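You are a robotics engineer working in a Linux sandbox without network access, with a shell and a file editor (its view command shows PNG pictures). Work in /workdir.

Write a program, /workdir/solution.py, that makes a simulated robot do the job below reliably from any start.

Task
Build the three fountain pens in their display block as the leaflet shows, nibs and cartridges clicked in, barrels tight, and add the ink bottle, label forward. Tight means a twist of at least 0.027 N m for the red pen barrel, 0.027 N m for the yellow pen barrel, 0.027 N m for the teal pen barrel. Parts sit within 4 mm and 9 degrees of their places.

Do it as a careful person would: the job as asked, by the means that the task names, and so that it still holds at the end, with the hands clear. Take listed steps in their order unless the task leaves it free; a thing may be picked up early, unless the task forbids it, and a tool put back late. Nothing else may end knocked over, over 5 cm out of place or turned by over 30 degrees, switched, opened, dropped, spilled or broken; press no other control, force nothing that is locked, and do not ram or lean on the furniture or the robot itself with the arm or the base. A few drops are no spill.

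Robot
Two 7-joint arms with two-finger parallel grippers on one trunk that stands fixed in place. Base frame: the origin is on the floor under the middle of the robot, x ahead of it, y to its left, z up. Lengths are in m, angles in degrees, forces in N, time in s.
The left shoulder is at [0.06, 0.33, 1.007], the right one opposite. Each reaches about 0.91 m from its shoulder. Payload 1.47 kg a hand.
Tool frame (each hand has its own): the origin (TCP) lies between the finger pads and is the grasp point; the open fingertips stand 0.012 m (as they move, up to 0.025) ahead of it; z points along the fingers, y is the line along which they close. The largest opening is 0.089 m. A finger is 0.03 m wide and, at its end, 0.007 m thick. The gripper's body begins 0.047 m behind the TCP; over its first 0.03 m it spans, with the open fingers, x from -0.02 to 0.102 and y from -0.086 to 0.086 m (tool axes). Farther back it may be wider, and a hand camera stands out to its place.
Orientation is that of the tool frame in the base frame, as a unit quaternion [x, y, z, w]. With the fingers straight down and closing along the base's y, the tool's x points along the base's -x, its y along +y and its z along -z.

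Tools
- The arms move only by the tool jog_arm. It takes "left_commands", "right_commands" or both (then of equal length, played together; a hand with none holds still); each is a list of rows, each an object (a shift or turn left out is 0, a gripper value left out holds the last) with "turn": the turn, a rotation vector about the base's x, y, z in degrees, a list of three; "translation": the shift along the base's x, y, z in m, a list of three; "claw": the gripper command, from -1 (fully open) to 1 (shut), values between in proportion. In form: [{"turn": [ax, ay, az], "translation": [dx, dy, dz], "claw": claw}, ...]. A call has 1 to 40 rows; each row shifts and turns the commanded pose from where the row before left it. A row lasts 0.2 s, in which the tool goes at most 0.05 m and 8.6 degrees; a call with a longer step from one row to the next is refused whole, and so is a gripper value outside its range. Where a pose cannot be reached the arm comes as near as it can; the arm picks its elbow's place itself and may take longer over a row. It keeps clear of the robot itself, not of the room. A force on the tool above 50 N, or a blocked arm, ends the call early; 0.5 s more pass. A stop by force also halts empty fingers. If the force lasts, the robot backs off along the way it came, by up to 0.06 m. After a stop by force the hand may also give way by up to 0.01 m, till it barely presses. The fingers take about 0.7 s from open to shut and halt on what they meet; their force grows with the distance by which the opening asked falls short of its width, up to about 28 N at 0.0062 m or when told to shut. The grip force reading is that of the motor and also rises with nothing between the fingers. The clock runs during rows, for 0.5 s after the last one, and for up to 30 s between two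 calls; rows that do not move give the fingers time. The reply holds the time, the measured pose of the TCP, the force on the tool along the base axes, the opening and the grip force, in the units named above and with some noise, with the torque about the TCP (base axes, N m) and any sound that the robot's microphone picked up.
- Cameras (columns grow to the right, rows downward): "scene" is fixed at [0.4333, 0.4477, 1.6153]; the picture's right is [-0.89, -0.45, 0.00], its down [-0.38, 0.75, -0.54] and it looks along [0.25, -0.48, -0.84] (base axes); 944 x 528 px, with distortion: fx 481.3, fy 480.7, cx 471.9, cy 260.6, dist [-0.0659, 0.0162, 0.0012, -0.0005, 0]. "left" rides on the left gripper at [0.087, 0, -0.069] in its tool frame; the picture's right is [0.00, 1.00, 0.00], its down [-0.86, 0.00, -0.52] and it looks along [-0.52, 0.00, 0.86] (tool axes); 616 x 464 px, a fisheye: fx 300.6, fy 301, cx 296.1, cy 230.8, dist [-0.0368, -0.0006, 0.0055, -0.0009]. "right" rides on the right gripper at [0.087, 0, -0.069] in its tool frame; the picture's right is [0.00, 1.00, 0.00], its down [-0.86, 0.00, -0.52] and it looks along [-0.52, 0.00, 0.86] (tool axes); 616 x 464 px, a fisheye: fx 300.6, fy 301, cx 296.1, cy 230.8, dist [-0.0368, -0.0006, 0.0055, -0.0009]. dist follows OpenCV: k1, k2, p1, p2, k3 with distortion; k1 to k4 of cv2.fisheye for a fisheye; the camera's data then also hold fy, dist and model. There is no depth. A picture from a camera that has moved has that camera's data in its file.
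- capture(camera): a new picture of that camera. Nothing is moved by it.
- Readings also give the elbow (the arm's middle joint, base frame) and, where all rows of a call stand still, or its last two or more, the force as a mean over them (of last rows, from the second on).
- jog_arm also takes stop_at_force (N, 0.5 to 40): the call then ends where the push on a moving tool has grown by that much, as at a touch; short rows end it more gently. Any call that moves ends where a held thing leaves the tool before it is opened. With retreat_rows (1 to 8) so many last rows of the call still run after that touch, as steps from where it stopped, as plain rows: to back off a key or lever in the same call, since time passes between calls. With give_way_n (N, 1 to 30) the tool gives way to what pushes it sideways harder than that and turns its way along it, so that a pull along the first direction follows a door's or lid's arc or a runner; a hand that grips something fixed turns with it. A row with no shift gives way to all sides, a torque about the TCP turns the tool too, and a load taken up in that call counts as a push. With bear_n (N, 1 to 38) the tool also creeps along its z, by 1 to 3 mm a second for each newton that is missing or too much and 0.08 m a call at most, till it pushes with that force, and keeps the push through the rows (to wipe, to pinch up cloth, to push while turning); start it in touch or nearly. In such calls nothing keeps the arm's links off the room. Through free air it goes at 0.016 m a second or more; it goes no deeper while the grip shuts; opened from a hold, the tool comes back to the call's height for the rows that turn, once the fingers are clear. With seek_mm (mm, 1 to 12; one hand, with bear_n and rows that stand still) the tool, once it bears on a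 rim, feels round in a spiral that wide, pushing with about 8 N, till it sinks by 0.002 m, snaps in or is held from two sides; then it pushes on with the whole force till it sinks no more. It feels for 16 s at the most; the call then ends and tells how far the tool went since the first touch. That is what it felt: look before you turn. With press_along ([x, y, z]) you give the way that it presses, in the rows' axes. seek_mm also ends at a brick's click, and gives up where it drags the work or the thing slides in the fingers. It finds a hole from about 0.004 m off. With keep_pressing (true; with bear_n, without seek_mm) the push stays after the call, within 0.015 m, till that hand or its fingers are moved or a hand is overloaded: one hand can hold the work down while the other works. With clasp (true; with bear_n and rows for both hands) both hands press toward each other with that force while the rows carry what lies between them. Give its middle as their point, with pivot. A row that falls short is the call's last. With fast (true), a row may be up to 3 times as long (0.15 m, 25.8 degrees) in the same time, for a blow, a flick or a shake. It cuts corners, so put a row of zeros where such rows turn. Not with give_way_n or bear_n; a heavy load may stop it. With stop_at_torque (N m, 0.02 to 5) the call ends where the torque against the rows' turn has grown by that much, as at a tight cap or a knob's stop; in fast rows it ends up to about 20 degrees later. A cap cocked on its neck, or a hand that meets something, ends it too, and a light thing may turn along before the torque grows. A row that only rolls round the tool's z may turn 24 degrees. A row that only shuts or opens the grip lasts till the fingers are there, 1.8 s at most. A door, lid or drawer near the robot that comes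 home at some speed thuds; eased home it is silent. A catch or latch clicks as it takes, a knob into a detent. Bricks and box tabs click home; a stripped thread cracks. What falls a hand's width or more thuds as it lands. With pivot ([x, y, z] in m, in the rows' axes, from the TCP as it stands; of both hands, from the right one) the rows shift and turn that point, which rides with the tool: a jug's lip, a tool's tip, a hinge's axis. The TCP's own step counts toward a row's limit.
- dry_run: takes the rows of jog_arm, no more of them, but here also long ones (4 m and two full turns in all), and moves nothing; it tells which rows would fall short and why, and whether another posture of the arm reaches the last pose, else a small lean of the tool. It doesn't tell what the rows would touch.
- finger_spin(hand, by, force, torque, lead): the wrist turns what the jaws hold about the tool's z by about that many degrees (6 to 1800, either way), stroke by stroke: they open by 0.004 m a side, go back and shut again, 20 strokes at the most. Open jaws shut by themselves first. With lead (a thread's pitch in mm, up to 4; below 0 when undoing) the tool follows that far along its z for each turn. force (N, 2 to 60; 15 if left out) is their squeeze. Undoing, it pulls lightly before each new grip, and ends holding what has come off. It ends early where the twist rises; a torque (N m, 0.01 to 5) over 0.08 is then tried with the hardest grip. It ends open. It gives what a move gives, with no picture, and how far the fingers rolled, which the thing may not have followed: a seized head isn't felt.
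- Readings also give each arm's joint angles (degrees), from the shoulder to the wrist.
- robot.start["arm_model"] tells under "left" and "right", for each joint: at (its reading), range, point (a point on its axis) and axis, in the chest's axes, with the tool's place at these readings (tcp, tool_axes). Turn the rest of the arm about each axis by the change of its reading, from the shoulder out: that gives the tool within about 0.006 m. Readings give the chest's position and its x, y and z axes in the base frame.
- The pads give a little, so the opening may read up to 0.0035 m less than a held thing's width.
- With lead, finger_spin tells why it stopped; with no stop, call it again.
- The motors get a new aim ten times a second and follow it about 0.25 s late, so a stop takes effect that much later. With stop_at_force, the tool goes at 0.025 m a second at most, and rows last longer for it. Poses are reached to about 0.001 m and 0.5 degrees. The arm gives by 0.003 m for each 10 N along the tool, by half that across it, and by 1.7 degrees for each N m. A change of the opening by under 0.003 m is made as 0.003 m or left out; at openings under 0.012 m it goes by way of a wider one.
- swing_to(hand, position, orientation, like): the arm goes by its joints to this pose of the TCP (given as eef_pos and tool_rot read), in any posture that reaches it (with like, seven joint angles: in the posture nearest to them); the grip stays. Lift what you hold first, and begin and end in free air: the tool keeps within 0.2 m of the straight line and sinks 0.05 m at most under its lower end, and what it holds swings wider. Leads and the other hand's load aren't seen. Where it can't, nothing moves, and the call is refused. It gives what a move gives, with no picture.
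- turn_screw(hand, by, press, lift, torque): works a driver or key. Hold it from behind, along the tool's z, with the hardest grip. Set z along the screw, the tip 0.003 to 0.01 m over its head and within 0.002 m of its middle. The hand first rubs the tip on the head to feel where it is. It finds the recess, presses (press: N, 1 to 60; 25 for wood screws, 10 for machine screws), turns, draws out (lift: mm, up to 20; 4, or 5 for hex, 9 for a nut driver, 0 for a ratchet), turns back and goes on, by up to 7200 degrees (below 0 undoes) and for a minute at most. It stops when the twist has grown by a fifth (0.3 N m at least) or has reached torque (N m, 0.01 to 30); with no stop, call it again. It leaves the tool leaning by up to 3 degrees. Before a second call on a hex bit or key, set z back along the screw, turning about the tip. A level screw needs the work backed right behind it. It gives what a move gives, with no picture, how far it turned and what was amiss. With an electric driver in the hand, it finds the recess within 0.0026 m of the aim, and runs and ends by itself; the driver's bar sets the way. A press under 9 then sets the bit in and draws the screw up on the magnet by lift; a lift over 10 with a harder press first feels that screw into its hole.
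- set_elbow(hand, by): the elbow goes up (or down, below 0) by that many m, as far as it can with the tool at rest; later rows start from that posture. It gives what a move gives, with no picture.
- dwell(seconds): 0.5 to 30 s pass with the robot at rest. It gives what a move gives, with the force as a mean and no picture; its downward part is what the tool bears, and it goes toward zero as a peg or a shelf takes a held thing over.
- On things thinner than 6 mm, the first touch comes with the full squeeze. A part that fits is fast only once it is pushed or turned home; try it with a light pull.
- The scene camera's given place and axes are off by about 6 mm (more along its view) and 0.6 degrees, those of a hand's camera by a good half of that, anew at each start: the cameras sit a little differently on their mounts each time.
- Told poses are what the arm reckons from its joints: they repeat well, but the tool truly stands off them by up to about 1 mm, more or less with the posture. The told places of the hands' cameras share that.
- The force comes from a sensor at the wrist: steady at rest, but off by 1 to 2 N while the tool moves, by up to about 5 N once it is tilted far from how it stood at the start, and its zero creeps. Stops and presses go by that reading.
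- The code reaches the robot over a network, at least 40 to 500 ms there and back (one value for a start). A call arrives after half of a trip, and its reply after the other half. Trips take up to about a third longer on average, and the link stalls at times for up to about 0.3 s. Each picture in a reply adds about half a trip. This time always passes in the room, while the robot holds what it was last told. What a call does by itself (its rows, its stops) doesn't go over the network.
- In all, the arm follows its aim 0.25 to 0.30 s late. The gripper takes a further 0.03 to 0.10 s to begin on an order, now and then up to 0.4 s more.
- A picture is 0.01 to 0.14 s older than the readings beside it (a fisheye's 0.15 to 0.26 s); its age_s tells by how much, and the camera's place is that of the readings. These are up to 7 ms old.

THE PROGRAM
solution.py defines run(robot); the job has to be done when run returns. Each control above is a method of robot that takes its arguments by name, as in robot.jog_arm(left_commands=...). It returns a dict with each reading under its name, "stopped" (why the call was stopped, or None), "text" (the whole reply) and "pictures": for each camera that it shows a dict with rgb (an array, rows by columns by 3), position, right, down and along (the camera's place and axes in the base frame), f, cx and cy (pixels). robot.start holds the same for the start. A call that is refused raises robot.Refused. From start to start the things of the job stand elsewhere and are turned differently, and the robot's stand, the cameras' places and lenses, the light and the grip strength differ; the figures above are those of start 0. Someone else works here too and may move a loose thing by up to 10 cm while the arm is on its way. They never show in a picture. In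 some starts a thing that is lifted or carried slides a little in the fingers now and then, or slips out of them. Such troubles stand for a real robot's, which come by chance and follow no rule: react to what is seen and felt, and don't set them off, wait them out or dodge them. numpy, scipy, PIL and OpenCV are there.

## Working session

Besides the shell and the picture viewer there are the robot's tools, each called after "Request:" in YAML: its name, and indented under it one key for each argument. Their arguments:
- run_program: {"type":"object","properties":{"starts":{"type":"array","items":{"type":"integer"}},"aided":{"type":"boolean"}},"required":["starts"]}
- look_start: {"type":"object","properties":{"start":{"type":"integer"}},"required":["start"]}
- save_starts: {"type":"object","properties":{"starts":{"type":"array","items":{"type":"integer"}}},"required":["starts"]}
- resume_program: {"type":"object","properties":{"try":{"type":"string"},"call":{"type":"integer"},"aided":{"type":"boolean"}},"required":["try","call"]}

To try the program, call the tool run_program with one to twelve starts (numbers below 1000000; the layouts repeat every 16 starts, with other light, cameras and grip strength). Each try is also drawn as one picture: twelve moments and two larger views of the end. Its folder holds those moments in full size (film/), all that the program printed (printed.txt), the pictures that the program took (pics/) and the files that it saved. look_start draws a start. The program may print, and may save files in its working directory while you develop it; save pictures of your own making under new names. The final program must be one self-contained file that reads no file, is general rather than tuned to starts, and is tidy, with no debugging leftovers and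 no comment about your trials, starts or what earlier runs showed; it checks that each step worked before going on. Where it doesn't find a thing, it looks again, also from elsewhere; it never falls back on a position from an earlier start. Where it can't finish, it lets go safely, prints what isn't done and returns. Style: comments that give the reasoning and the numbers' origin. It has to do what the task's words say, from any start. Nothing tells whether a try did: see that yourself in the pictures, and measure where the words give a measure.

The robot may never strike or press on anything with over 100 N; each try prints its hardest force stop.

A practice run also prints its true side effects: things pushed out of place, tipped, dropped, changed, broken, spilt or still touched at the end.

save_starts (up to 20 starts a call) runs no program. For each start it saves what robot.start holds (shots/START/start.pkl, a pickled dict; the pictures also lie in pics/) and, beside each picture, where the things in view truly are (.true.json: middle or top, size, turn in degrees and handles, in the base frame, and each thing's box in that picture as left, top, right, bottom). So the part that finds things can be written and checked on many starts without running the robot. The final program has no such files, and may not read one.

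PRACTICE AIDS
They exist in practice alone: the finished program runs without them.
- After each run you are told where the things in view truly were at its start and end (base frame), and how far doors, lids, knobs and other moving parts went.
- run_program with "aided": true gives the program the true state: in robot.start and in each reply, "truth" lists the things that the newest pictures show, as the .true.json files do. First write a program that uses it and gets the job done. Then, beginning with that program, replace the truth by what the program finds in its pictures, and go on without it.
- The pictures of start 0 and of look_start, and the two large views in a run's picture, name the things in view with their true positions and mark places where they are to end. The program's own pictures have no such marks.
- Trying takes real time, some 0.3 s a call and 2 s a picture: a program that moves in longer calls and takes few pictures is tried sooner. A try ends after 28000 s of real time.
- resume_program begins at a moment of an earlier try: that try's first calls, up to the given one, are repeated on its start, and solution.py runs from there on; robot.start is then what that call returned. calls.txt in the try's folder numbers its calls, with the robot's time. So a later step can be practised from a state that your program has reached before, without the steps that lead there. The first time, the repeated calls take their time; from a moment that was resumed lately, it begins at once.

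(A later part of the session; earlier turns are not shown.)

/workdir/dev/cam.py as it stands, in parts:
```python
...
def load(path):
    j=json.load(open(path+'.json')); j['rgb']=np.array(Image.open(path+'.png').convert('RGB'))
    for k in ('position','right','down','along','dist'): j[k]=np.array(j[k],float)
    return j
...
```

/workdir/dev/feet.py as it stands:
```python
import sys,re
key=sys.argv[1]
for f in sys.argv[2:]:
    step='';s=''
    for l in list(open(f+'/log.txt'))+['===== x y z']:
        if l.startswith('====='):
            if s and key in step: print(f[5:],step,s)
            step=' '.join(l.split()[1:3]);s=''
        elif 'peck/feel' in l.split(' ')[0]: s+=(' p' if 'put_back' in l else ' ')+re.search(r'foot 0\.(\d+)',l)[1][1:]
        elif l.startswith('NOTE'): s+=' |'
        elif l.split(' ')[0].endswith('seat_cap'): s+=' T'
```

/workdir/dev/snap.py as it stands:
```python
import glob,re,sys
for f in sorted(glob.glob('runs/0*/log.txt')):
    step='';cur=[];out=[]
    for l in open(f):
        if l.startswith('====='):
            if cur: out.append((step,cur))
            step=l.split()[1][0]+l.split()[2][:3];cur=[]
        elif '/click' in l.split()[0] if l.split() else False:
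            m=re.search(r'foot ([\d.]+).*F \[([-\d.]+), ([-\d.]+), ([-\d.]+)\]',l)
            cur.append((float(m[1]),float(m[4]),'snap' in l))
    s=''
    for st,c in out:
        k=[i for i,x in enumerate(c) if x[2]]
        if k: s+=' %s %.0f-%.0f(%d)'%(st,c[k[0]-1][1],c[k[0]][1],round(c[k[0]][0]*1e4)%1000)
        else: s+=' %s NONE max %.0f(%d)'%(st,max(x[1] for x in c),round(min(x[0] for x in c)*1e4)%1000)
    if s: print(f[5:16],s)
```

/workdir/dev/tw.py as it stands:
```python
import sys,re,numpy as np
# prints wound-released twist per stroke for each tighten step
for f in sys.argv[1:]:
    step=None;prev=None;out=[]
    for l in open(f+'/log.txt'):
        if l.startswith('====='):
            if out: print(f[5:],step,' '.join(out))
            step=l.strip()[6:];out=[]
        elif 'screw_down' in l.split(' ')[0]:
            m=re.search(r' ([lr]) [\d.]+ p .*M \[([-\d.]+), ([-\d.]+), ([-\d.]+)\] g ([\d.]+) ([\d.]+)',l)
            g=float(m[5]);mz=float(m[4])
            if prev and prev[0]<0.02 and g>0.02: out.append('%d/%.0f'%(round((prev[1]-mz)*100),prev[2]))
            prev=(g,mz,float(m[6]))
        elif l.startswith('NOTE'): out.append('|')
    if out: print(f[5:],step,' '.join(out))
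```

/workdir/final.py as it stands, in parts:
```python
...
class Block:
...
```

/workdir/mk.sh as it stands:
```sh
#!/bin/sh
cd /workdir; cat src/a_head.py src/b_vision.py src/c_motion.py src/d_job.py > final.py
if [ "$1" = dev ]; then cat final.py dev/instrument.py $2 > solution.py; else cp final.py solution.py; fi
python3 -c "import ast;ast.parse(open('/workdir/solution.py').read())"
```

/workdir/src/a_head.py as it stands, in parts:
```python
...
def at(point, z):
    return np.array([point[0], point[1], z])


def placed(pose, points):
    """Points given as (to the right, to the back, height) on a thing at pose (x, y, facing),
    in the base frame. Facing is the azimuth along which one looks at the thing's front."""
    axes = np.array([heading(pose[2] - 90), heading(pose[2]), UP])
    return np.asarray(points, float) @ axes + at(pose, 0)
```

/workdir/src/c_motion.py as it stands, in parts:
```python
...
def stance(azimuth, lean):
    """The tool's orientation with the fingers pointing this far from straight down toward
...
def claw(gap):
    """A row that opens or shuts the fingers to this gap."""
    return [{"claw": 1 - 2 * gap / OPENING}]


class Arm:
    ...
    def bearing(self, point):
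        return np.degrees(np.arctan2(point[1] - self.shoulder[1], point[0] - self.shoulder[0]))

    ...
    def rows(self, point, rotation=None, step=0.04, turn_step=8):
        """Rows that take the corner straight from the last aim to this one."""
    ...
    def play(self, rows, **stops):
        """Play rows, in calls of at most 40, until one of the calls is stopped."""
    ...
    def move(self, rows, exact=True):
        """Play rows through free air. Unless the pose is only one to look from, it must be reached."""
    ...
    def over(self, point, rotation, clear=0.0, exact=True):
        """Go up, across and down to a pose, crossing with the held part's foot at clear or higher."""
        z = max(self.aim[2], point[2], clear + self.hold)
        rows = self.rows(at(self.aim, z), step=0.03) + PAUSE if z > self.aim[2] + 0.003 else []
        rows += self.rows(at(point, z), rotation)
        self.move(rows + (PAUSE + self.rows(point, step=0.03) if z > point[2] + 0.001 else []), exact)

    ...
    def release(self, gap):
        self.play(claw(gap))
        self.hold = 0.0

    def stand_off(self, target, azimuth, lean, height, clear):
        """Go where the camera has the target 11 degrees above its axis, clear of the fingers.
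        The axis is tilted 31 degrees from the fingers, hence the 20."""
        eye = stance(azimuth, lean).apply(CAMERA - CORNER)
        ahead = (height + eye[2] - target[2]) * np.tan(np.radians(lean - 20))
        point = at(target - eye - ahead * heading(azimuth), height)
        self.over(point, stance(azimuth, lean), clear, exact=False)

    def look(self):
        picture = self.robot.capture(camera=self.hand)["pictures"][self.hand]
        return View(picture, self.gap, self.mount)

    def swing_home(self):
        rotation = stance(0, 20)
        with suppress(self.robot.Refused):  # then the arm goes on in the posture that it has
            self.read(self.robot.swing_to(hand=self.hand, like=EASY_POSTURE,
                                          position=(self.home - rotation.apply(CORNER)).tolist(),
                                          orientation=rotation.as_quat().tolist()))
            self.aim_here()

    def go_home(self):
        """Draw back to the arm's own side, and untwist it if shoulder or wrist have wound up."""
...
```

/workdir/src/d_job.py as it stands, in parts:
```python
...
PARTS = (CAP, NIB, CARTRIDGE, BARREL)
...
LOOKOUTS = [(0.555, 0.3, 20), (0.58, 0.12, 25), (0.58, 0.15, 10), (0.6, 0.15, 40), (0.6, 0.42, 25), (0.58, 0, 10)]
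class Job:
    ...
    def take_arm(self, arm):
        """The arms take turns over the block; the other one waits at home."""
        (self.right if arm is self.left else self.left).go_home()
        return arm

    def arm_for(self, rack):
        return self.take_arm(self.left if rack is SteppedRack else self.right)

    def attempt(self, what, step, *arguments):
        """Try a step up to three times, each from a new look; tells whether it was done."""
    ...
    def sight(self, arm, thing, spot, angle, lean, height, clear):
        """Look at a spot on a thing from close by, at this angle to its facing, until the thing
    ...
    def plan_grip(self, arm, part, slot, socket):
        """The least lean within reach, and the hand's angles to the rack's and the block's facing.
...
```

Request:
run_program:
  starts: [49,55,56,64,65,66,67,68,69,70]
  aided: true

```text
start 49: the program ran to its end; ended at 889 s after 480 calls; force stops 0; side effects: none; picture: runs/037_start49/film.png
truly, at the start (base frame, m): pen display block middle [0.791, -0.009, 0.756], turned -78.0 degrees; red pen cap middle [0.643, 0.234, 0.775], turned -103.0 degrees; yellow pen cap middle [0.63, 0.176, 0.775], turned -103.0 degrees; teal pen cap middle [0.657, 0.292, 0.775], turned -103.0 degrees; square ink bottle middle [0.607, -0.105, 0.77], turned -72.0 degrees; red nib unit middle [0.57, 0.19, 0.785], turned -103.0 degrees; red ink cartridge middle [0.671, -0.316, 0.769], turned -85.0 degrees; red pen barrel middle [0.725, -0.251, 0.785], turned -85.0 degrees; yellow nib unit middle [0.597, 0.306, 0.785], turned -103.0 degrees; yellow ink cartridge middle [0.666, -0.256, 0.769], turned -85.0 degrees; yellow pen barrel middle [0.731, -0.311, 0.785], turned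 -85.0 degrees; teal nib unit middle [0.583, 0.248, 0.785], turned -103.0 degrees; teal ink cartridge middle [0.661, -0.196, 0.769], turned -85.0 degrees; teal pen barrel middle [0.72, -0.191, 0.785], turned -85.0 degrees; pen parts rack middle [0.696, -0.254, 0.75], turned -85.0 degrees; pen parts rack middle [0.615, 0.241, 0.765], turned -103.0 degrees
truly, at the end (base frame, m): pen display block middle [0.791, -0.009, 0.756], turned -78.0 degrees; red pen cap middle [0.772, 0.079, 0.781], turned -78.0 degrees; yellow pen cap middle [0.784, 0.021, 0.781], turned -77.0 degrees; teal pen cap middle [0.795, -0.038, 0.781], turned -80.0 degrees; square ink bottle middle [0.808, -0.092, 0.78], turned -79.0 degrees; red nib unit middle [0.773, 0.079, 0.808], turned -79.0 degrees; red pen barrel middle [0.773, 0.079, 0.858], turned -65.0 degrees; yellow nib unit middle [0.785, 0.021, 0.808], turned -79.0 degrees; yellow pen barrel middle [0.785, 0.021, 0.858], turned -46.0 degrees; teal nib unit middle [0.796, -0.038, 0.808], turned -80.0 degrees; teal ink cartridge middle [0.796, -0.038, 0.836], turned -81.0 degrees; teal pen barrel middle [0.796, -0.038, 0.858], turned -78.0 degrees; pen parts rack middle [0.616, 0.241, 0.765], turned -103.0 degrees; pen parts rack middle [0.695, -0.254, 0.75], turned -85.0 degrees
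 Done.

start 55: the program ran to its end; ended at 908 s after 448 calls; force stops 0; side effects: none; picture: runs/037_start55/film.png
truly, at the start (base frame, m): pen display block middle [0.777, -0.014, 0.756], turned -102.0 degrees; red pen cap middle [0.641, 0.163, 0.775], turned -90.0 degrees; yellow pen cap middle [0.641, 0.103, 0.775], turned -90.0 degrees; teal pen cap middle [0.641, 0.223, 0.775], turned -90.0 degrees; square ink bottle middle [0.6, -0.116, 0.77], turned -96.0 degrees; red nib unit middle [0.58, 0.103, 0.785], turned -90.0 degrees; red ink cartridge middle [0.716, -0.372, 0.769], turned -76.0 degrees; red pen barrel middle [0.76, -0.3, 0.785], turned -76.0 degrees; yellow nib unit middle [0.58, 0.223, 0.785], turned -90.0 degrees; yellow ink cartridge middle [0.702, -0.314, 0.769], turned -76.0 degrees; yellow pen barrel middle [0.775, -0.358, 0.785], turned -76.0 degrees; teal nib unit middle [0.58, 0.163, 0.785], turned -90.0 degrees; teal ink cartridge middle [0.687, -0.256, 0.769], turned -76.0 degrees; teal pen barrel middle [0.745, -0.241, 0.785], turned -76.0 degrees; pen parts rack middle [0.613, 0.163, 0.765], turned -90.0 degrees; pen parts rack middle [0.731, -0.307, 0.75], turned -76.0 degrees
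truly, at the end (base frame, m): pen display block middle [0.777, -0.014, 0.756], turned -102.0 degrees; red pen cap middle [0.795, 0.074, 0.781], turned -102.0 degrees; yellow pen cap middle [0.783, 0.016, 0.781], turned -102.0 degrees; teal pen cap middle [0.769, -0.043, 0.781], turned -104.0 degrees; square ink bottle middle [0.76, -0.097, 0.78], turned -103.0 degrees; red nib unit middle [0.796, 0.074, 0.808], turned -103.0 degrees; red pen barrel middle [0.796, 0.074, 0.858], turned -52.0 degrees; yellow nib unit middle [0.784, 0.015, 0.808], turned -103.0 degrees; yellow pen barrel middle [0.784, 0.015, 0.858], turned -51.0 degrees; teal nib unit middle [0.77, -0.043, 0.808], turned -103.0 degrees; teal ink cartridge middle [0.77, -0.043, 0.836], turned -63.0 degrees; teal pen barrel middle [0.77, -0.043, 0.858], turned -65.0 degrees; pen parts rack middle [0.613, 0.164, 0.765], turned -90.0 degrees; pen parts rack middle [0.73, -0.305, 0.75], turned -76.0 degrees
 Done.

start 56: the program ran to its end; ended at 794 s after 407 calls; force stops 0; side effects: none; picture: runs/037_start56/film.png
truly, at the start (base frame, m): pen display block middle [0.696, -0.015, 0.756], turned -66.0 degrees; red pen cap middle [0.691, 0.27, 0.775], turned -63.0 degrees; yellow pen cap middle [0.718, 0.216, 0.775], turned -63.0 degrees; teal pen cap middle [0.664, 0.323, 0.775], turned -63.0 degrees; square ink bottle middle [0.56, -0.081, 0.77], turned -45.0 degrees; red nib unit middle [0.663, 0.188, 0.785], turned -63.0 degrees; red ink cartridge middle [0.701, -0.354, 0.769], turned -113.0 degrees; red pen barrel middle [0.78, -0.322, 0.785], turned -113.0 degrees; yellow nib unit middle [0.609, 0.295, 0.785], turned -63.0 degrees; yellow ink cartridge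 middle [0.724, -0.298, 0.769], turned -113.0 degrees; yellow pen barrel middle [0.756, -0.377, 0.785], turned -113.0 degrees; teal nib unit middle [0.636, 0.242, 0.785], turned -63.0 degrees; teal ink cartridge middle [0.748, -0.243, 0.769], turned -113.0 degrees; teal pen barrel middle [0.803, -0.267, 0.785], turned -113.0 degrees
truly, at the end (base frame, m): pen display block middle [0.696, -0.015, 0.756], turned -66.0 degrees; red pen cap middle [0.658, 0.066, 0.781], turned -65.0 degrees; yellow pen cap middle [0.682, 0.012, 0.781], turned -67.0 degrees; teal pen cap middle [0.706, -0.043, 0.781], turned -65.0 degrees; square ink bottle middle [0.731, -0.092, 0.78], turned -66.0 degrees; red nib unit middle [0.659, 0.067, 0.808], turned -65.0 degrees; red pen barrel middle [0.659, 0.067, 0.858], turned -75.0 degrees; yellow nib unit middle [0.683, 0.012, 0.808], turned -66.0 degrees; yellow pen barrel middle [0.683, 0.012, 0.858], turned -79.0 degrees; teal nib unit middle [0.708, -0.042, 0.808], turned -63.0 degrees; teal ink cartridge middle [0.708, -0.042, 0.836], turned -94.0 degrees; teal pen barrel middle [0.708, -0.042, 0.858], turned -91.0 degrees; pen parts rack middle [0.665, 0.257, 0.765], turned -63.0 degrees; pen parts rack middle [0.751, -0.31, 0.75], turned -113.0 degrees
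 Done.

start 64: the program ran to its end; ended at 918 s after 489 calls; force stops 0; side effects: none; picture: runs/037_start64/film.png
truly, at the start (base frame, m): pen display block middle [0.775, 0.008, 0.756], turned -94.0 degrees; red pen cap middle [0.712, 0.273, 0.775], turned -105.0 degrees; yellow pen cap middle [0.697, 0.215, 0.775], turned -105.0 degrees; teal pen cap middle [0.727, 0.331, 0.775], turned -105.0 degrees; square ink bottle middle [0.578, -0.17, 0.77], turned -58.0 degrees; red nib unit middle [0.637, 0.231, 0.785], turned -105.0 degrees; red ink cartridge middle [0.705, -0.338, 0.769], turned -84.0 degrees; red pen barrel middle [0.758, -0.272, 0.785], turned -84.0 degrees; yellow nib unit middle [0.668, 0.347, 0.785], turned -105.0 degrees; yellow ink cartridge middle [0.699, -0.278, 0.769], turned -84.0 degrees; yellow pen barrel middle [0.765, -0.331, 0.785], turned -84.0 degrees; teal nib unit middle [0.652, 0.289, 0.785], turned -105.0 degrees; teal ink cartridge middle [0.692, -0.219, 0.769], turned -84.0 degrees; teal pen barrel middle [0.752, -0.212, 0.785], turned -84.0 degrees; pen parts rack middle [0.729, -0.275, 0.75], turned -84.0 degrees
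truly, at the end (base frame, m): pen display block middle [0.775, 0.008, 0.756], turned -94.0 degrees; red pen cap middle [0.778, 0.098, 0.781], turned -93.0 degrees; yellow pen cap middle [0.774, 0.038, 0.781], turned -93.0 degrees; teal pen cap middle [0.771, -0.022, 0.781], turned -96.0 degrees; square ink bottle middle [0.769, -0.077, 0.78], turned -94.0 degrees; red nib unit middle [0.779, 0.098, 0.808], turned -93.0 degrees; red pen barrel middle [0.779, 0.098, 0.858], turned -58.0 degrees; yellow nib unit middle [0.776, 0.038, 0.808], turned -90.0 degrees; yellow pen barrel middle [0.776, 0.038, 0.858], turned -48.0 degrees; teal nib unit middle [0.772, -0.022, 0.808], turned -94.0 degrees; teal ink cartridge middle [0.772, -0.022, 0.836], turned -70.0 degrees; teal pen barrel middle [0.772, -0.022, 0.858], turned -69.0 degrees; pen parts rack middle [0.684, 0.28, 0.765], turned -105.0 degrees; pen parts rack middle [0.729, -0.275, 0.75], turned -84.0 degrees
 Done.

start 65: the program ran to its end; ended at 1055 s after 612 calls; force stops 0; side effects: none; picture: runs/037_start65/film.png
truly, at the start (base frame, m): pen display block middle [0.791, -0.008, 0.756], turned -78.0 degrees; red pen cap middle [0.643, 0.234, 0.775], turned -103.0 degrees; yellow pen cap middle [0.63, 0.176, 0.775], turned -103.0 degrees; teal pen cap middle [0.657, 0.293, 0.775], turned -103.0 degrees; square ink bottle middle [0.608, -0.105, 0.77], turned -72.0 degrees; red nib unit middle [0.57, 0.19, 0.785], turned -103.0 degrees; red ink cartridge middle [0.671, -0.316, 0.769], turned -85.0 degrees; red pen barrel middle [0.726, -0.251, 0.785], turned -85.0 degrees; yellow nib unit middle [0.597, 0.307, 0.785], turned -103.0 degrees; yellow ink cartridge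 middle [0.666, -0.256, 0.769], turned -85.0 degrees; yellow pen barrel middle [0.731, -0.31, 0.785], turned -85.0 degrees; teal nib unit middle [0.583, 0.248, 0.785], turned -103.0 degrees; teal ink cartridge middle [0.661, -0.196, 0.769], turned -85.0 degrees; teal pen barrel middle [0.72, -0.191, 0.785], turned -85.0 degrees; pen parts rack middle [0.696, -0.253, 0.75], turned -85.0 degrees; pack of birthday cards middle [0.7, -0.736, 0.95], turned -180.0 degrees
truly, at the end (base frame, m): pen display block middle [0.791, -0.008, 0.756], turned -78.0 degrees; red pen cap middle [0.771, 0.079, 0.781], turned -81.0 degrees; yellow pen cap middle [0.783, 0.021, 0.781], turned -74.0 degrees; teal pen cap middle [0.795, -0.038, 0.781], turned -80.0 degrees; square ink bottle middle [0.808, -0.091, 0.78], turned -78.0 degrees; red nib unit middle [0.772, 0.079, 0.808], turned -82.0 degrees; red pen barrel middle [0.772, 0.079, 0.858], turned -65.0 degrees; yellow nib unit middle [0.784, 0.021, 0.808], turned -74.0 degrees; yellow pen barrel middle [0.784, 0.021, 0.858], turned -59.0 degrees; teal nib unit middle [0.796, -0.038, 0.808], turned -81.0 degrees; teal ink cartridge middle [0.796, -0.038, 0.836], turned -80.0 degrees; teal pen barrel middle [0.796, -0.038, 0.858], turned -80.0 degrees; pen parts rack middle [0.61, 0.235, 0.765], turned -103.0 degrees; pen parts rack middle [0.696, -0.253, 0.75], turned -85.0 degrees
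UNFINISHED red cartridge add_part the right hand fell short
UNFINISHED red cartridge add_part the right hand fell short Done.

start 66: the program ran to its end; ended at 977 s after 436 calls; force stops 0; side effects: none; picture: runs/037_start66/film.png
truly, at the start (base frame, m): pen display block middle [0.689, -0.001, 0.756], turned -69.0 degrees; red pen cap middle [0.737, 0.28, 0.775], turned -98.0 degrees; yellow pen cap middle [0.729, 0.22, 0.775], turned -98.0 degrees; teal pen cap middle [0.745, 0.339, 0.775], turned -98.0 degrees; square ink bottle middle [0.581, -0.23, 0.77], turned -47.0 degrees; red nib unit middle [0.668, 0.229, 0.785], turned -98.0 degrees; red ink cartridge middle [0.704, -0.331, 0.769], turned -114.0 degrees; red pen barrel middle [0.784, -0.301, 0.785], turned -114.0 degrees; yellow nib unit middle [0.684, 0.348, 0.785], turned -98.0 degrees; yellow ink cartridge middle [0.729, -0.276, 0.769], turned -114.0 degrees; yellow pen barrel middle [0.759, -0.356, 0.785], turned -114.0 degrees; teal nib unit middle [0.676, 0.288, 0.785], turned -98.0 degrees; teal ink cartridge middle [0.753, -0.222, 0.769], turned -114.0 degrees; teal pen barrel middle [0.808, -0.246, 0.785], turned -114.0 degrees
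truly, at the end (base frame, m): pen display block middle [0.689, -0.001, 0.756], turned -69.0 degrees; red pen cap middle [0.656, 0.082, 0.781], turned -70.0 degrees; yellow pen cap middle [0.677, 0.026, 0.781], turned -67.0 degrees; teal pen cap middle [0.699, -0.03, 0.781], turned -68.0 degrees; square ink bottle middle [0.721, -0.081, 0.78], turned -69.0 degrees; red nib unit middle [0.657, 0.082, 0.808], turned -70.0 degrees; red pen barrel middle [0.657, 0.082, 0.858], turned -84.0 degrees; yellow nib unit middle [0.679, 0.027, 0.808], turned -67.0 degrees; yellow pen barrel middle [0.679, 0.027, 0.858], turned -79.0 degrees; teal nib unit middle [0.7, -0.029, 0.808], turned -65.0 degrees; teal ink cartridge middle [0.7, -0.029, 0.836], turned -94.0 degrees; teal pen barrel middle [0.7, -0.029, 0.858], turned -94.0 degrees; pen parts rack middle [0.709, 0.284, 0.765], turned -98.0 degrees; pen parts rack middle [0.756, -0.289, 0.75], turned -114.0 degrees
 Done.

start 67: the program ran to its end; ended at 673 s after 355 calls; force stops 0; side effects: none; picture: runs/037_start67/film.png
truly, at the start (base frame, m): pen display block middle [0.739, 0.003, 0.756], turned -63.0 degrees; red pen cap middle [0.726, 0.285, 0.775], turned -57.0 degrees; yellow pen cap middle [0.759, 0.235, 0.775], turned -57.0 degrees; teal pen cap middle [0.694, 0.335, 0.775], turned -57.0 degrees; square ink bottle middle [0.555, -0.118, 0.77], turned -89.0 degrees; red nib unit middle [0.707, 0.201, 0.785], turned -57.0 degrees; red ink cartridge middle [0.67, -0.33, 0.769], turned -120.0 degrees; red pen barrel middle [0.752, -0.308, 0.785], turned -120.0 degrees; yellow nib unit middle [0.642, 0.302, 0.785], turned -57.0 degrees; yellow ink cartridge middle [0.7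, -0.278, 0.769], turned -120.0 degrees; yellow pen barrel middle [0.722, -0.36, 0.785], turned -120.0 degrees; teal nib unit middle [0.674, 0.252, 0.785], turned -57.0 degrees; teal ink cartridge middle [0.729, -0.226, 0.769], turned -120.0 degrees; teal pen barrel middle [0.781, -0.256, 0.785], turned -120.0 degrees; pen parts rack middle [0.726, -0.293, 0.75], turned -120.0 degrees
truly, at the end (base frame, m): pen display block middle [0.739, 0.003, 0.756], turned -63.0 degrees; red pen cap middle [0.697, 0.082, 0.781], turned -64.0 degrees; yellow pen cap middle [0.724, 0.028, 0.781], turned -63.0 degrees; teal pen cap middle [0.751, -0.025, 0.781], turned -62.0 degrees; square ink bottle middle [0.778, -0.072, 0.78], turned -63.0 degrees; red nib unit middle [0.699, 0.083, 0.808], turned -65.0 degrees; red pen barrel middle [0.699, 0.083, 0.858], turned -88.0 degrees; yellow nib unit middle [0.642, 0.302, 0.785], turned -57.0 degrees; yellow ink cartridge middle [0.7, -0.278, 0.769], turned -120.0 degrees; yellow pen barrel middle [0.722, -0.36, 0.785], turned -120.0 degrees; teal nib unit middle [0.752, -0.024, 0.808], turned -61.0 degrees; teal ink cartridge middle [0.752, -0.024, 0.836], turned -102.0 degrees; teal pen barrel middle [0.753, -0.024, 0.858], turned -98.0 degrees; pen parts rack middle [0.702, 0.27, 0.765], turned -57.0 degrees; pen parts rack middle [0.726, -0.293, 0.75], turned -120.0 degrees
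UNFINISHED yellow cap add_part stopped in row 3 (left hand): the held thing left the tool; the commanded pose is now the measured one
UNFINISHED yellow cap add_part it was not between the fingers
UNFINISHED yellow cap add_part it was not between the fingers
FAILED yellow cap Not done: yellow cap, yellow nib, yellow cartridge, yellow barrel

start 68: the program ran to its end; ended at 920 s after 413 calls; force stops 0; side effects: none; picture: runs/037_start68/film.png
truly, at the start (base frame, m): pen display block middle [0.696, 0.024, 0.756], turned -96.0 degrees; red pen cap middle [0.705, 0.262, 0.775], turned -93.0 degrees; yellow pen cap middle [0.702, 0.202, 0.775], turned -93.0 degrees; teal pen cap middle [0.707, 0.322, 0.775], turned -93.0 degrees; square ink bottle middle [0.574, -0.187, 0.77], turned -55.0 degrees; red nib unit middle [0.64, 0.205, 0.785], turned -93.0 degrees; red ink cartridge middle [0.729, -0.305, 0.769], turned -99.0 degrees; red pen barrel middle [0.798, -0.255, 0.785], turned -99.0 degrees; yellow nib unit middle [0.646, 0.325, 0.785], turned -93.0 degrees; yellow ink cartridge middle [0.739, -0.245, 0.769], turned -99.0 degrees; yellow pen barrel middle [0.788, -0.314, 0.785], turned -99.0 degrees; teal nib unit middle [0.643, 0.265, 0.785], turned -93.0 degrees; teal ink cartridge middle [0.748, -0.186, 0.769], turned -99.0 degrees; teal pen barrel middle [0.807, -0.196, 0.785], turned -99.0 degrees; pen parts rack middle [0.768, -0.25, 0.75], turned -99.0 degrees
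truly, at the end (base frame, m): pen display block middle [0.696, 0.024, 0.756], turned -96.0 degrees; red pen cap middle [0.704, 0.114, 0.781], turned -94.0 degrees; yellow pen cap middle [0.698, 0.054, 0.781], turned -93.0 degrees; teal pen cap middle [0.69, -0.006, 0.781], turned -97.0 degrees; square ink bottle middle [0.687, -0.061, 0.78], turned -97.0 degrees; red nib unit middle [0.706, 0.114, 0.808], turned -94.0 degrees; red pen barrel middle [0.706, 0.114, 0.858], turned -69.0 degrees; yellow nib unit middle [0.699, 0.054, 0.808], turned -92.0 degrees; yellow pen barrel middle [0.699, 0.054, 0.858], turned -68.0 degrees; teal nib unit middle [0.691, -0.006, 0.808], turned -95.0 degrees; teal ink cartridge middle [0.691, -0.006, 0.836], turned -82.0 degrees; teal pen barrel middle [0.691, -0.006, 0.858], turned -80.0 degrees; pen parts rack middle [0.675, 0.261, 0.765], turned -93.0 degrees; pen parts rack middle [0.768, -0.251, 0.75], turned -99.0 degrees
 Done.

start 69: the program ran to its end; ended at 605 s after 345 calls; force stops 0; side effects: none; picture: runs/037_start69/film.png
truly, at the start (base frame, m): pen display block middle [0.792, 0.004, 0.756], turned -102.0 degrees; red pen cap middle [0.634, 0.202, 0.775], turned -71.0 degrees; yellow pen cap middle [0.653, 0.145, 0.775], turned -71.0 degrees; teal pen cap middle [0.615, 0.259, 0.775], turned -71.0 degrees; square ink bottle middle [0.575, -0.245, 0.77], turned -49.0 degrees; red nib unit middle [0.595, 0.125, 0.785], turned -71.0 degrees; red ink cartridge middle [0.682, -0.353, 0.769], turned -107.0 degrees; red pen barrel middle [0.756, -0.312, 0.785], turned -107.0 degrees; yellow nib unit middle [0.556, 0.239, 0.785], turned -71.0 degrees; yellow ink cartridge middle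 [0.699, -0.295, 0.769], turned -107.0 degrees; yellow pen barrel middle [0.739, -0.37, 0.785], turned -107.0 degrees; teal nib unit middle [0.576, 0.182, 0.785], turned -71.0 degrees; teal ink cartridge middle [0.716, -0.238, 0.769], turned -107.0 degrees; teal pen barrel middle [0.773, -0.255, 0.785], turned -107.0 degrees; pen parts rack middle [0.607, 0.193, 0.765], turned -71.0 degrees; pack of birthday cards middle [0.566, -0.87, 0.95], turned -90.0 degrees
truly, at the end (base frame, m): pen display block middle [0.792, 0.004, 0.756], turned -102.0 degrees; red pen cap middle [0.81, 0.093, 0.781], turned -101.0 degrees; yellow pen cap middle [0.797, 0.033, 0.781], turned -100.0 degrees; teal pen cap middle [0.784, -0.025, 0.781], turned -102.0 degrees; square ink bottle middle [0.775, -0.08, 0.78], turned -102.0 degrees; red nib unit middle [0.811, 0.092, 0.808], turned -103.0 degrees; red pen barrel middle [0.811, 0.092, 0.858], turned -80.0 degrees; yellow nib unit middle [0.798, 0.033, 0.808], turned -99.0 degrees; yellow ink cartridge middle [0.705, -0.092, 0.744], turned -178.0 degrees; yellow pen barrel middle [0.739, -0.37, 0.785], turned -107.0 degrees; teal nib unit middle [0.785, -0.025, 0.808], turned -102.0 degrees; teal ink cartridge middle [0.657, 0.106, 0.744], turned 97.0 degrees; teal pen barrel middle [0.773, -0.255, 0.785], turned -107.0 degrees; pen parts rack middle [0.607, 0.193, 0.765], turned -71.0 degrees; pen parts rack middle [0.727, -0.304, 0.75], turned -107.0 degrees
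UNFINISHED yellow cartridge add_part stopped in row 13 (right hand): the held thing left the tool; the commanded pose is now the measured one
UNFINISHED yellow cartridge add_part it was not between the fingers
UNFINISHED yellow cartridge add_part it was not between the fingers
FAILED yellow cartridge
UNFINISHED teal cartridge add_part stopped in row 11 (right hand): the held thing left the tool; the commanded pose is now the measured one
UNFINISHED teal cartridge add_part it was not between the fingers
UNFINISHED teal cartridge add_part it was not between the fingers
FAILED teal cartridge Not done: yellow cartridge, teal cartridge, yellow barrel, teal barrel

start 70: the program ran to its end; ended at 1037 s after 466 calls; force stops 0; side effects: none; picture: runs/037_start70/film.png
truly, at the start (base frame, m): pen display block middle [0.767, -0.022, 0.756], turned -113.0 degrees; red pen cap middle [0.685, 0.245, 0.775], turned -91.0 degrees; yellow pen cap middle [0.684, 0.185, 0.775], turned -91.0 degrees; teal pen cap middle [0.686, 0.305, 0.775], turned -91.0 degrees; square ink bottle middle [0.57, -0.24, 0.77], turned -80.0 degrees; red nib unit middle [0.622, 0.186, 0.785], turned -91.0 degrees; red ink cartridge middle [0.735, -0.347, 0.769], turned -68.0 degrees; red pen barrel middle [0.768, -0.268, 0.785], turned -68.0 degrees; yellow nib unit middle [0.624, 0.306, 0.785], turned -91.0 degrees; yellow ink cartridge middle [0.712, -0.291, 0.769], turned -68.0 degrees; yellow pen barrel middle [0.79, -0.324, 0.785], turned -68.0 degrees; teal nib unit middle [0.623, 0.246, 0.785], turned -91.0 degrees; teal ink cartridge middle [0.69, -0.235, 0.769], turned -68.0 degrees; teal pen barrel middle [0.745, -0.213, 0.785], turned -68.0 degrees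; pen parts rack middle [0.656, 0.246, 0.765], turned -91.0 degrees
truly, at the end (base frame, m): pen display block middle [0.767, -0.022, 0.756], turned -113.0 degrees; red pen cap middle [0.801, 0.062, 0.781], turned -113.0 degrees; yellow pen cap middle [0.911, 0.051, 0.748], turned 1.0 degrees; teal pen cap middle [0.753, -0.049, 0.781], turned -114.0 degrees; square ink bottle middle [0.735, -0.101, 0.78], turned -113.0 degrees; red nib unit middle [0.802, 0.061, 0.808], turned -113.0 degrees; red pen barrel middle [0.802, 0.061, 0.858], turned -46.0 degrees; yellow nib unit middle [0.624, 0.306, 0.785], turned -91.0 degrees; yellow ink cartridge middle [0.712, -0.291, 0.769], turned -68.0 degrees; yellow pen barrel middle [0.79, -0.324, 0.785], turned -68.0 degrees; teal nib unit middle [0.754, -0.049, 0.808], turned -111.0 degrees; teal ink cartridge middle [0.754, -0.049, 0.836], turned -58.0 degrees; teal pen barrel middle [0.754, -0.049, 0.858], turned -60.0 degrees; pen parts rack middle [0.656, 0.246, 0.765], turned -91.0 degrees; pen parts rack middle [0.74, -0.28, 0.75], turned -68.0 degrees
UNFINISHED yellow cap add_part it does not go in
UNFINISHED yellow cap add_part stopped in row 3 (left hand): the held thing left the tool; the commanded pose is now the measured one
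UNFINISHED yellow cap add_part it was not between the fingers
FAILED yellow cap Not done: yellow cap, yellow nib, yellow cartridge, yellow barrel
```

```bash
cd /workdir; for s in 67 69 70; do echo == $s; grep -B4 "^NOTE.*left the tool" runs/037_start$s/log.txt | grep -v "NOTE\|SEARCH"| cut -c1-230; done; echo; grep -B5 "^NOTE" runs/037_start65/log.txt | cut -c1-220; grep -c "via home" runs/037*/log.txt; python3 dev/tw.py runs/037* | grep tighten | sed 's/ barrel tighten.* \([^ ]* [^ ]* [^ ]* [^ ]* [^ ]*\)$/ \1/'; python3 dev/snap.py | tail -10
python3 - <<'E'
import pickle
for s,n in ((67,['yellow pen cap']),(69,['yellow ink cartridge','teal ink cartridge']),(70,['yellow pen cap'])):
    L=pickle.load(open('runs/037_start%d/log.pkl'%s,'rb'))
    for k in n: print(s,L[-1]['truth'][k])
E
```

```text
== 67
add_part/insert/seat_cap/peck/feel l 178.4 p [0.7257 0.0313 0.8143] foot 0.7680 e [-1.2 -1.1 16. ] F [-2.2, -0.6, 0.0] M [-0.08, 0.01, -0.01] g 0.0167 27.5 q [30 42 -6 90 11 19 -8] STOP 
add_part/insert/seat_cap/peck l 179.7 p [0.7249 0.0327 0.8246] foot 0.7783 e [ 0.5 -0.3  1.3] F [-0.7, -0.2, -0.7] M [0.0, -0.13, 0.01] g 0.0167 27.6 q [30 41 -7 90 11 19 -7]  
add_part/insert/seat_cap/peck/feel l 181.4 p [0.7248 0.0319 0.8144] foot 0.7681 e [ 0.3 -1.1 16.1] F [-0.1, -0.9, 0.0] M [-0.06, -0.21, 0.01] g 0.0167 28.5 q [29 42 -6 91 11 18 -8] STOP 
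add_part/insert/seat_cap/peck l 182.7 p [0.7279 0.0321 0.8228] foot 0.7765 e [ 0.3  0.3 -0.5] F [-0.6, 0.1, -0.6] M [-0.04, -0.12, 0.0] g 0.0 22.6 q [30 42 -7 89 10 20 -7] STOP ['stopped in row 3 (left hand): the held thing left t
== 69
add_part/pick/feel r 304.9 p [ 0.6967 -0.2938  0.7734] foot 0.7734 e [-0.4  0.5  0.4] F [0.0, 0.4, 0.1] M [-0.04, 0.02, -0.03] g 0.0301 0.0 q [ 14  33  -7 114  39   1 -33]  
add_part/pick r 306.1 p [ 0.6969 -0.294   0.7732] foot 0.7732 e [-0.2  0.3  0.2] F [-0.1, 0.3, 0.1] M [-0.02, -0.01, -0.02] g 0.0071 28.6 q [ 14  33  -7 114  39   1 -33]  
add_part r 307.4 p [ 0.6972 -0.2947  0.8037] foot 0.7755 e [ 0.1 -0.5  0.7] F [-0.1, 0.2, -0.1] M [-0.02, -0.01, -0.02] g 0.0071 27.6 q [ 20  30 -14 115  39   5 -32]  
add_part/insert/sight/stand_off r 310.6 p [ 0.7167 -0.0361  0.9028] foot 0.8746 e [ -2.6 -32.6  37.6] F [0.2, 0.2, -0.1] M [-0.02, 0.03, 0.0] g 0.0 21.6 q [ 42  34 -21  92  22  26 -14] STOP ['heard: thud', 'stopped in row 13 (righ
--
add_part/pick/feel r 353.6 p [ 0.714  -0.2369  0.7721] foot 0.7721 e [-0.  -0.4 -0.9] F [0.2, 0.3, 0.0] M [-0.03, 0.02, -0.03] g 0.0301 0.1 q [ 26  38 -16 107  41   9 -32]  
add_part/pick r 354.9 p [ 0.7141 -0.237   0.7722] foot 0.7722 e [ 0.1 -0.5 -0.8] F [0.2, 0.2, 0.1] M [-0.01, 0.01, -0.02] g 0.0071 27.6 q [ 26  38 -16 107  41   9 -32]  
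add_part r 356.1 p [ 0.7133 -0.237   0.8028] foot 0.7756 e [-0.7 -0.4 -0.2] F [0.3, 0.2, -0.2] M [-0.01, 0.03, -0.02] g 0.0071 27.9 q [ 29  34 -20 108  38  12 -28]  
add_part/insert/sight/stand_off r 358.7 p [ 0.7097 -0.0584  0.9024] foot 0.8752 e [ 1.  -2.5 38.2] F [0.5, -0.6, 0.1] M [0.05, 0.06, 0.02] g 0.0 22.8 q [ 46  33 -28  94  27  29 -17] STOP ['heard: thud', 'stopped in row 11 (right h
== 70
add_part/insert/seat_cap/peck/feel l 358.7 p [0.7793 0.0058 0.8259] foot 0.7752 e [-0.1  0.  23.2] F [-0.3, -0.3, -0.2] M [0.0, -0.17, 0.03] g 0.016 27.8 q [ 19  54   8  67 -10  30   6] STOP 
add_part/insert/seat_cap/peck l 360.4 p [0.7774 0.0089 0.8306] foot 0.7772 e [-0.   0.7 -0.3] F [-0.7, -0.2, -0.9] M [0.01, -0.15, 0.03] g 0.016 27.5 q [ 19  53   8  68 -10  30   5]  
add_part/insert/seat_cap/peck/feel l 362.2 p [0.777  0.0076 0.8258] foot 0.7724 e [-0.4 -0.8 20.4] F [-0.4, -1.1, 0.2] M [0.02, -0.07, 0.04] g 0.0157 28.0 q [ 19  53   8  68 -10  29   5] STOP 
add_part/insert/seat_cap/peck l 363.6 p [0.7765 0.006  0.8308] foot 0.7774 e [-0.3  2.   0. ] F [-0.7, -0.2, -0.5] M [0.02, -0.13, 0.03] g 0.0 23.2 q [ 19  53   8  68 -10  30   6] STOP ['stopped in row 3 (left hand): the held thin

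add_part/insert/sight/stand_off r 269.6 p [0.6975 0.0366 0.8648] foot 0.8366 e [-0.7  0.7 -0.4] F [0.3, 0.3, 0.2] M [-0.05, 0.04, 0.01] g 0.0073 27.8 q [ 169  -56 -121   84  -69   42   36]  
  SEARCH Block [ 0.7908 -0.0099 11.6142] 0.88
  LOC 29 Block True [ 0.7908 -0.0099 11.6142] err [-0.2 -1.9 -0.4]
add_part/insert r 271.3 p [0.7478 0.0639 0.8657] foot 0.8375 e [-24.9 -14.4   0.5] F [0.0, 0.6, 0.3] M [-0.08, 0.01, -0.03] g 0.0073 28.3 q [175 -82 -91  61 -98  66  30]  ['right hand out of reach, approached as far as t
add_part/insert r 272.3 p [0.748  0.0634 0.8656] foot 0.8374 e [-24.7 -14.9   0.4] F [0.1, 0.1, -0.1] M [-0.01, 0.0, 0.01] g 0.0073 27.9 q [175 -82 -91  61 -98  66  29]  
NOTE UNFINISHED red cartridge add_part the right hand fell short
--
add_part/put_back/sight/stand_off r 274.1 p [0.748  0.0628 0.8763] foot 0.8481 e [156.9 380.   35.1] F [0.2, 0.2, -0.1] M [-0.03, 0.01, 0.0] g 0.0073 28.5 q [175 -82 -90  61 -97  66  29]  
  SEARCH FlatRack [ 0.6958 -0.2564  5.7392] 0.19
  LOC 30 FlatRack False [ 0.6955 -0.2526  5.1327] err [-0.5  0.4  0.1]
add_part/put_back/sight/find/go_home r 275.1 p [0.7484 0.0613 0.8857] foot 0.8575 e [ 193.4  361.3 -109.3] F [0.2, 0.3, 0.0] M [-0.03, 0.01, 0.01] g 0.0073 27.8 q [176 -81 -90  60 -96  67  29]  ['right hand out of reach,
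add_part/put_back/sight/find/go_home r 276.1 p [0.7484 0.0616 0.886 ] foot 0.8578 e [ 193.4  361.6 -109. ] F [0.2, 0.2, -0.1] M [-0.02, 0.01, 0.0] g 0.0073 28.1 q [176 -81 -90  60 -96  67  29]  
NOTE UNFINISHED red cartridge add_part the right hand fell short
runs/037_start49/log.txt:0
runs/037_start55/log.txt:0
runs/037_start56/log.txt:0
runs/037_start64/log.txt:0
runs/037_start65/log.txt:0
runs/037_start66/log.txt:0
runs/037_start67/log.txt:0
runs/037_start68/log.txt:0
runs/037_start69/log.txt:0
runs/037_start70/log.txt:0
037_start49 red 0/12 5/11 -1/11 10/12 0/12
037_start49 yellow 1/12 4/11 3/11 7/11 1/11
037_start49 teal 1/12 3/11 4/12 11/10 1/12
037_start55 red -1/10 3/12 18/12 14/11 0/12
037_start55 yellow 2/12 3/10 11/13 12/11 0/12
037_start55 teal 1/13 3/13 1/12 5/16 -1/15
037_start56 red -1/10 -1/11 1/11 7/10 1/12
037_start56 yellow 0/11 1/12 0/11 6/10 1/12
037_start56 teal 0/12 1/11 0/10 9/11 1/11
037_start64 red -1/11 1/11 -1/11 9/11 0/13
037_start64 yellow 0/10 5/12 3/11 7/11 -3/11
037_start64 teal 7/11 1/11 4/11 5/13 -1/13
037_start65 red 1/8 0/10 -1/13 11/10 4/10
037_start65 yellow 0/11 2/10 13/10 11/12 -1/12
037_start65 teal 2/13 1/10 1/11 7/10 -1/13
037_start66 red 1/11 3/11 3/13 5/13 2/13
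037_start66 yellow 1/10 -1/14 0/11 5/11 1/11
037_start66 teal 4/11 5/12 4/13 6/14 0/14
037_start67 red 0/11 2/11 5/11 10/13 0/11
037_start67 teal -3/10 -2/11 1/11 6/11 -1/12
037_start68 red 0/11 2/10 2/12 8/13 -1/14
037_start68 yellow -1/11 0/12 1/11 7/11 -2/14
037_start68 teal 5/11 1/11 0/11 8/11 2/11
037_start69 red 4/11 -1/11 10/11 9/12 -1/12
037_start70 red -1/11 2/12 4/11 7/12 1/10
037_start70 teal 1/11 4/10 4/11 7/11 3/13
037_start49  tnib 13-17(855) ynib 14-18(855) rnib 10-14(854) rcar 13-14(111) ycar 9-10(111) tcar 14-15(108)
037_start55  tnib 9-13(856) ynib 13-18(849) rnib 10-14(856) rcar 9-10(111) ycar 13-15(107) tcar 14-15(109)
037_start56  tnib 10-15(858) ynib 11-15(857) rnib 11-16(851) rcar 9-10(112) ycar 10-11(109) tcar 10-11(111)
037_start64  tnib 13-17(856) ynib 9-13(857) rnib 10-13(857) rcar 10-12(111) ycar 12-12(108) tcar 12-13(107)
037_start65  tnib 14-17(851) ynib 10-13(856) rnib 10-15(858) rcar 12-14(111) ycar 9-8(115) tcar 13-14(109)
037_start66  tnib 10-14(849) ynib 11-15(853) rnib 12-17(852) rcar 10-10(110) ycar 10-10(111) tcar 11-13(109)
037_start67  tnib 10-13(856) rnib 10-15(849) rcar 14-16(110) tcar 10-10(111)
037_start68  tnib 10-15(858) ynib 11-16(854) rnib 10-15(856) rcar 14-15(110) ycar 14-15(110) tcar 10-11(109)
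037_start69  tnib 13-18(850) ynib 13-17(849) rnib 14-17(851) rcar 14-16(96)
037_start70  tnib 12-17(840) rnib 13-17(851) rcar 13-14(110) tcar 10-11(111)
67 {'name': 'yellow pen cap', 'centre': [0.724, 0.028, 0.781], 'size': [0.017, 0.02, 0.062], 'yaw': -63.0, 'tilt': 0, 'foot_top_z': [0.75, 0.812]}
69 {'name': 'yellow ink cartridge', 'centre': [0.705, -0.092, 0.744], 'size': [0.007, 0.007, 0.048], 'yaw': -178.0, 'tilt': 90, 'foot_top_z': [0.739, 0.749]}
69 {'name': 'teal ink cartridge', 'centre': [0.657, 0.106, 0.744], 'size': [0.007, 0.007, 0.048], 'yaw': 97.0, 'tilt': 90, 'foot_top_z': [0.739, 0.749]}
70 {'name': 'yellow pen cap', 'centre': [0.911, 0.051, 0.748], 'size': [0.017, 0.02, 0.062], 'yaw': 1.0, 'tilt': 90, 'foot_top_z': [0.735, 0.76]}
```

```bash
cd /workdir; python3 dev/feet.py cap runs/037_start70 runs/037_start67 | cut -c1-900; python3 - <<'E'
import pickle,glob
s=pickle.load(open(sorted(glob.glob('shots/*/start.pkl'))[0],'rb'))
for j in s['arm_model']['right']['joints'] if 'joints' in s['arm_model']['right'] else s['arm_model']['right']: print(j)
print(s['arm_model']['right'].keys())
print({k:v for k,v in s['pictures']['scene'].items() if k!='rgb'})
E
cat > dev/x1.py <<'E'


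def _run(robot):
    job=Job(robot)
    for arm in (job.left, job.right): arm.swing_home()
    for rack in (SteppedRack, FlatRack): job.attempt(rack.name, job.survey, rack)
    spots={0:[(0.66,0.1),(0.66,0.03),(0.6,0.06)],1:[(0.57,0.13),(0.56,0.0),(0.58,0.42)],2:[(0.67,-0.05),(0.66,-0.12),(0.57,-0.36)],3:[(0.6,-0.07),(0.6,-0.44),(0.72,-0.46)]}
    for k,part in enumerate(PARTS):
        for c,(x,y) in zip(Block.sockets,spots[k]):
            arm=job.arm_for(part.rack);slot=job.slots[part,c]
            pick,place,lean=job.plan_grip(arm,part,slot,(0,0,Block.top));arm.release(0.03)
            job.sight(arm,part.rack,slot,pick,lean,0.85,part.clear);pose=job.poses[part.rack]
            job.pick(arm,at(placed(pose,slot),part.pinch),stance(pose[2]+pick,lean),part.top,part.foot,part.width)
            arm.over(np.array([x,y,0.83+arm.hold]),stance(arm.bearing((x,y)),30),0.85)
            arm.play(claw(0.025));arm.hold=0;arm.move(arm.rows(at(arm.aim,0.9)))
    for arm in (job.left,job.right):
        job.take_arm(arm)
        for x,y,lean in LOOKOUTS:
            arm.over(np.array([x, y * arm.side, arm.home[2]]), stance(0, lean), exact=False);arm.look()
        for y in (0.06,0.45):
            arm.stand_off(np.array([0.62,y*arm.side,0.745]),0,20,0.83,0.9);arm.look()
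    job.right.go_home();robot.capture(camera='scene')
    for k in TR: print(k,TR[k])
E
./mk.sh dev dev/x1.py
```

```text
037_start70 teal cap  T 670 578 578 577 576 523
037_start70 yellow cap  T 577 577 574 578 669 577 579 665 635 628 668 631 676 643 644 643 681 681 637 640 636 639 647 678 634 645 686 640 678 665 651 638 681 650 699 634 659 678 711 638 663 | p527 T 768 725 727 726 728 727 728 752 724 | | |
037_start70 red cap  T 578 578 667 524
037_start67 teal cap  T 579 579 522
037_start67 yellow cap  T 582 582 579 663 581 673 693 677 671 682 580 674 652 678 624 694 676 605 667 698 676 686 636 682 690 578 680 681 | | | |
037_start67 red cap  T 588 580 521
at
range
point
axis
slides
tcp
tool_axes
dict_keys(['at', 'range', 'point', 'axis', 'slides', 'tcp', 'tool_axes'])
{'position': array([0.4333, 0.4477, 1.6153]), 'right': array([-0.8909, -0.4542,  0.    ]), 'down': array([-0.3815,  0.7483, -0.5427]), 'along': array([ 0.2465, -0.4835, -0.8399]), 'f': 481.3, 'cx': 471.9, 'cy': 260.6, 'fy': 480.7, 'dist': array([-0.0659,  0.0162,  0.0012, -0.0005,  0.    ]), 'model': 'radial', 'age_s': 0.11}
```

Request:
run_program:
  starts: [0]
  aided: true

```text
start 0: the program ran to its end; ended at 276 s after 180 calls; force stops 0; side effects: none; picture: runs/038_start0/film.png
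truly, at the start (base frame, m): pen display block middle [0.775, 0.008, 0.756], turned -94.0 degrees; red pen cap middle [0.712, 0.273, 0.775], turned -105.0 degrees; yellow pen cap middle [0.697, 0.215, 0.775], turned -105.0 degrees; teal pen cap middle [0.727, 0.331, 0.775], turned -105.0 degrees; square ink bottle middle [0.578, -0.17, 0.77], turned -58.0 degrees; red nib unit middle [0.637, 0.231, 0.785], turned -105.0 degrees; red ink cartridge middle [0.705, -0.338, 0.769], turned -84.0 degrees; red pen barrel middle [0.758, -0.272, 0.785], turned -84.0 degrees; yellow nib unit middle [0.668, 0.347, 0.785], turned -105.0 degrees; yellow ink cartridge middle [0.699, -0.278, 0.769], turned -84.0 degrees; yellow pen barrel middle [0.765, -0.331, 0.785], turned -84.0 degrees; teal nib unit middle [0.652, 0.289, 0.785], turned -105.0 degrees; teal ink cartridge middle [0.692, -0.219, 0.769], turned -84.0 degrees; teal pen barrel middle [0.752, -0.212, 0.785], turned -84.0 degrees; pen parts rack middle [0.684, 0.281, 0.765], turned -105.0 degrees; pen parts rack middle [0.729, -0.275, 0.75], turned -84.0 degrees
truly, at the end (base frame, m): pen display block middle [0.775, 0.008, 0.756], turned -94.0 degrees; red pen cap middle [0.706, 0.137, 0.748], turned 110.0 degrees; yellow pen cap middle [0.694, 0.066, 0.748], turned 112.0 degrees; teal pen cap middle [0.654, 0.018, 0.748], turned 44.0 degrees; square ink bottle middle [0.578, -0.17, 0.77], turned -58.0 degrees; red nib unit middle [0.603, 0.158, 0.747], turned 47.0 degrees; red ink cartridge middle [0.67, -0.049, 0.764], turned -30.0 degrees; red pen barrel middle [0.597, -0.07, 0.78], turned -67.0 degrees; yellow nib unit middle [0.529, -0.043, 0.747], turned -45.0 degrees; yellow ink cartridge middle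 [0.659, -0.12, 0.764], turned -68.0 degrees; yellow pen barrel middle [0.6, -0.439, 0.78], turned -88.0 degrees; teal nib unit middle [0.592, 0.397, 0.747], turned 45.0 degrees; teal ink cartridge middle [0.571, -0.36, 0.764], turned -122.0 degrees; teal pen barrel middle [0.711, -0.499, 0.748], turned 168.0 degrees; pen parts rack middle [0.687, 0.286, 0.765], turned -104.0 degrees; pen parts rack middle [0.727, -0.27, 0.75], turned -84.0 degrees
 pack of birthday cards {'name': 'pack of birthday cards', 'centre': [0.7, -0.737, 0.95], 'size': [0.
```

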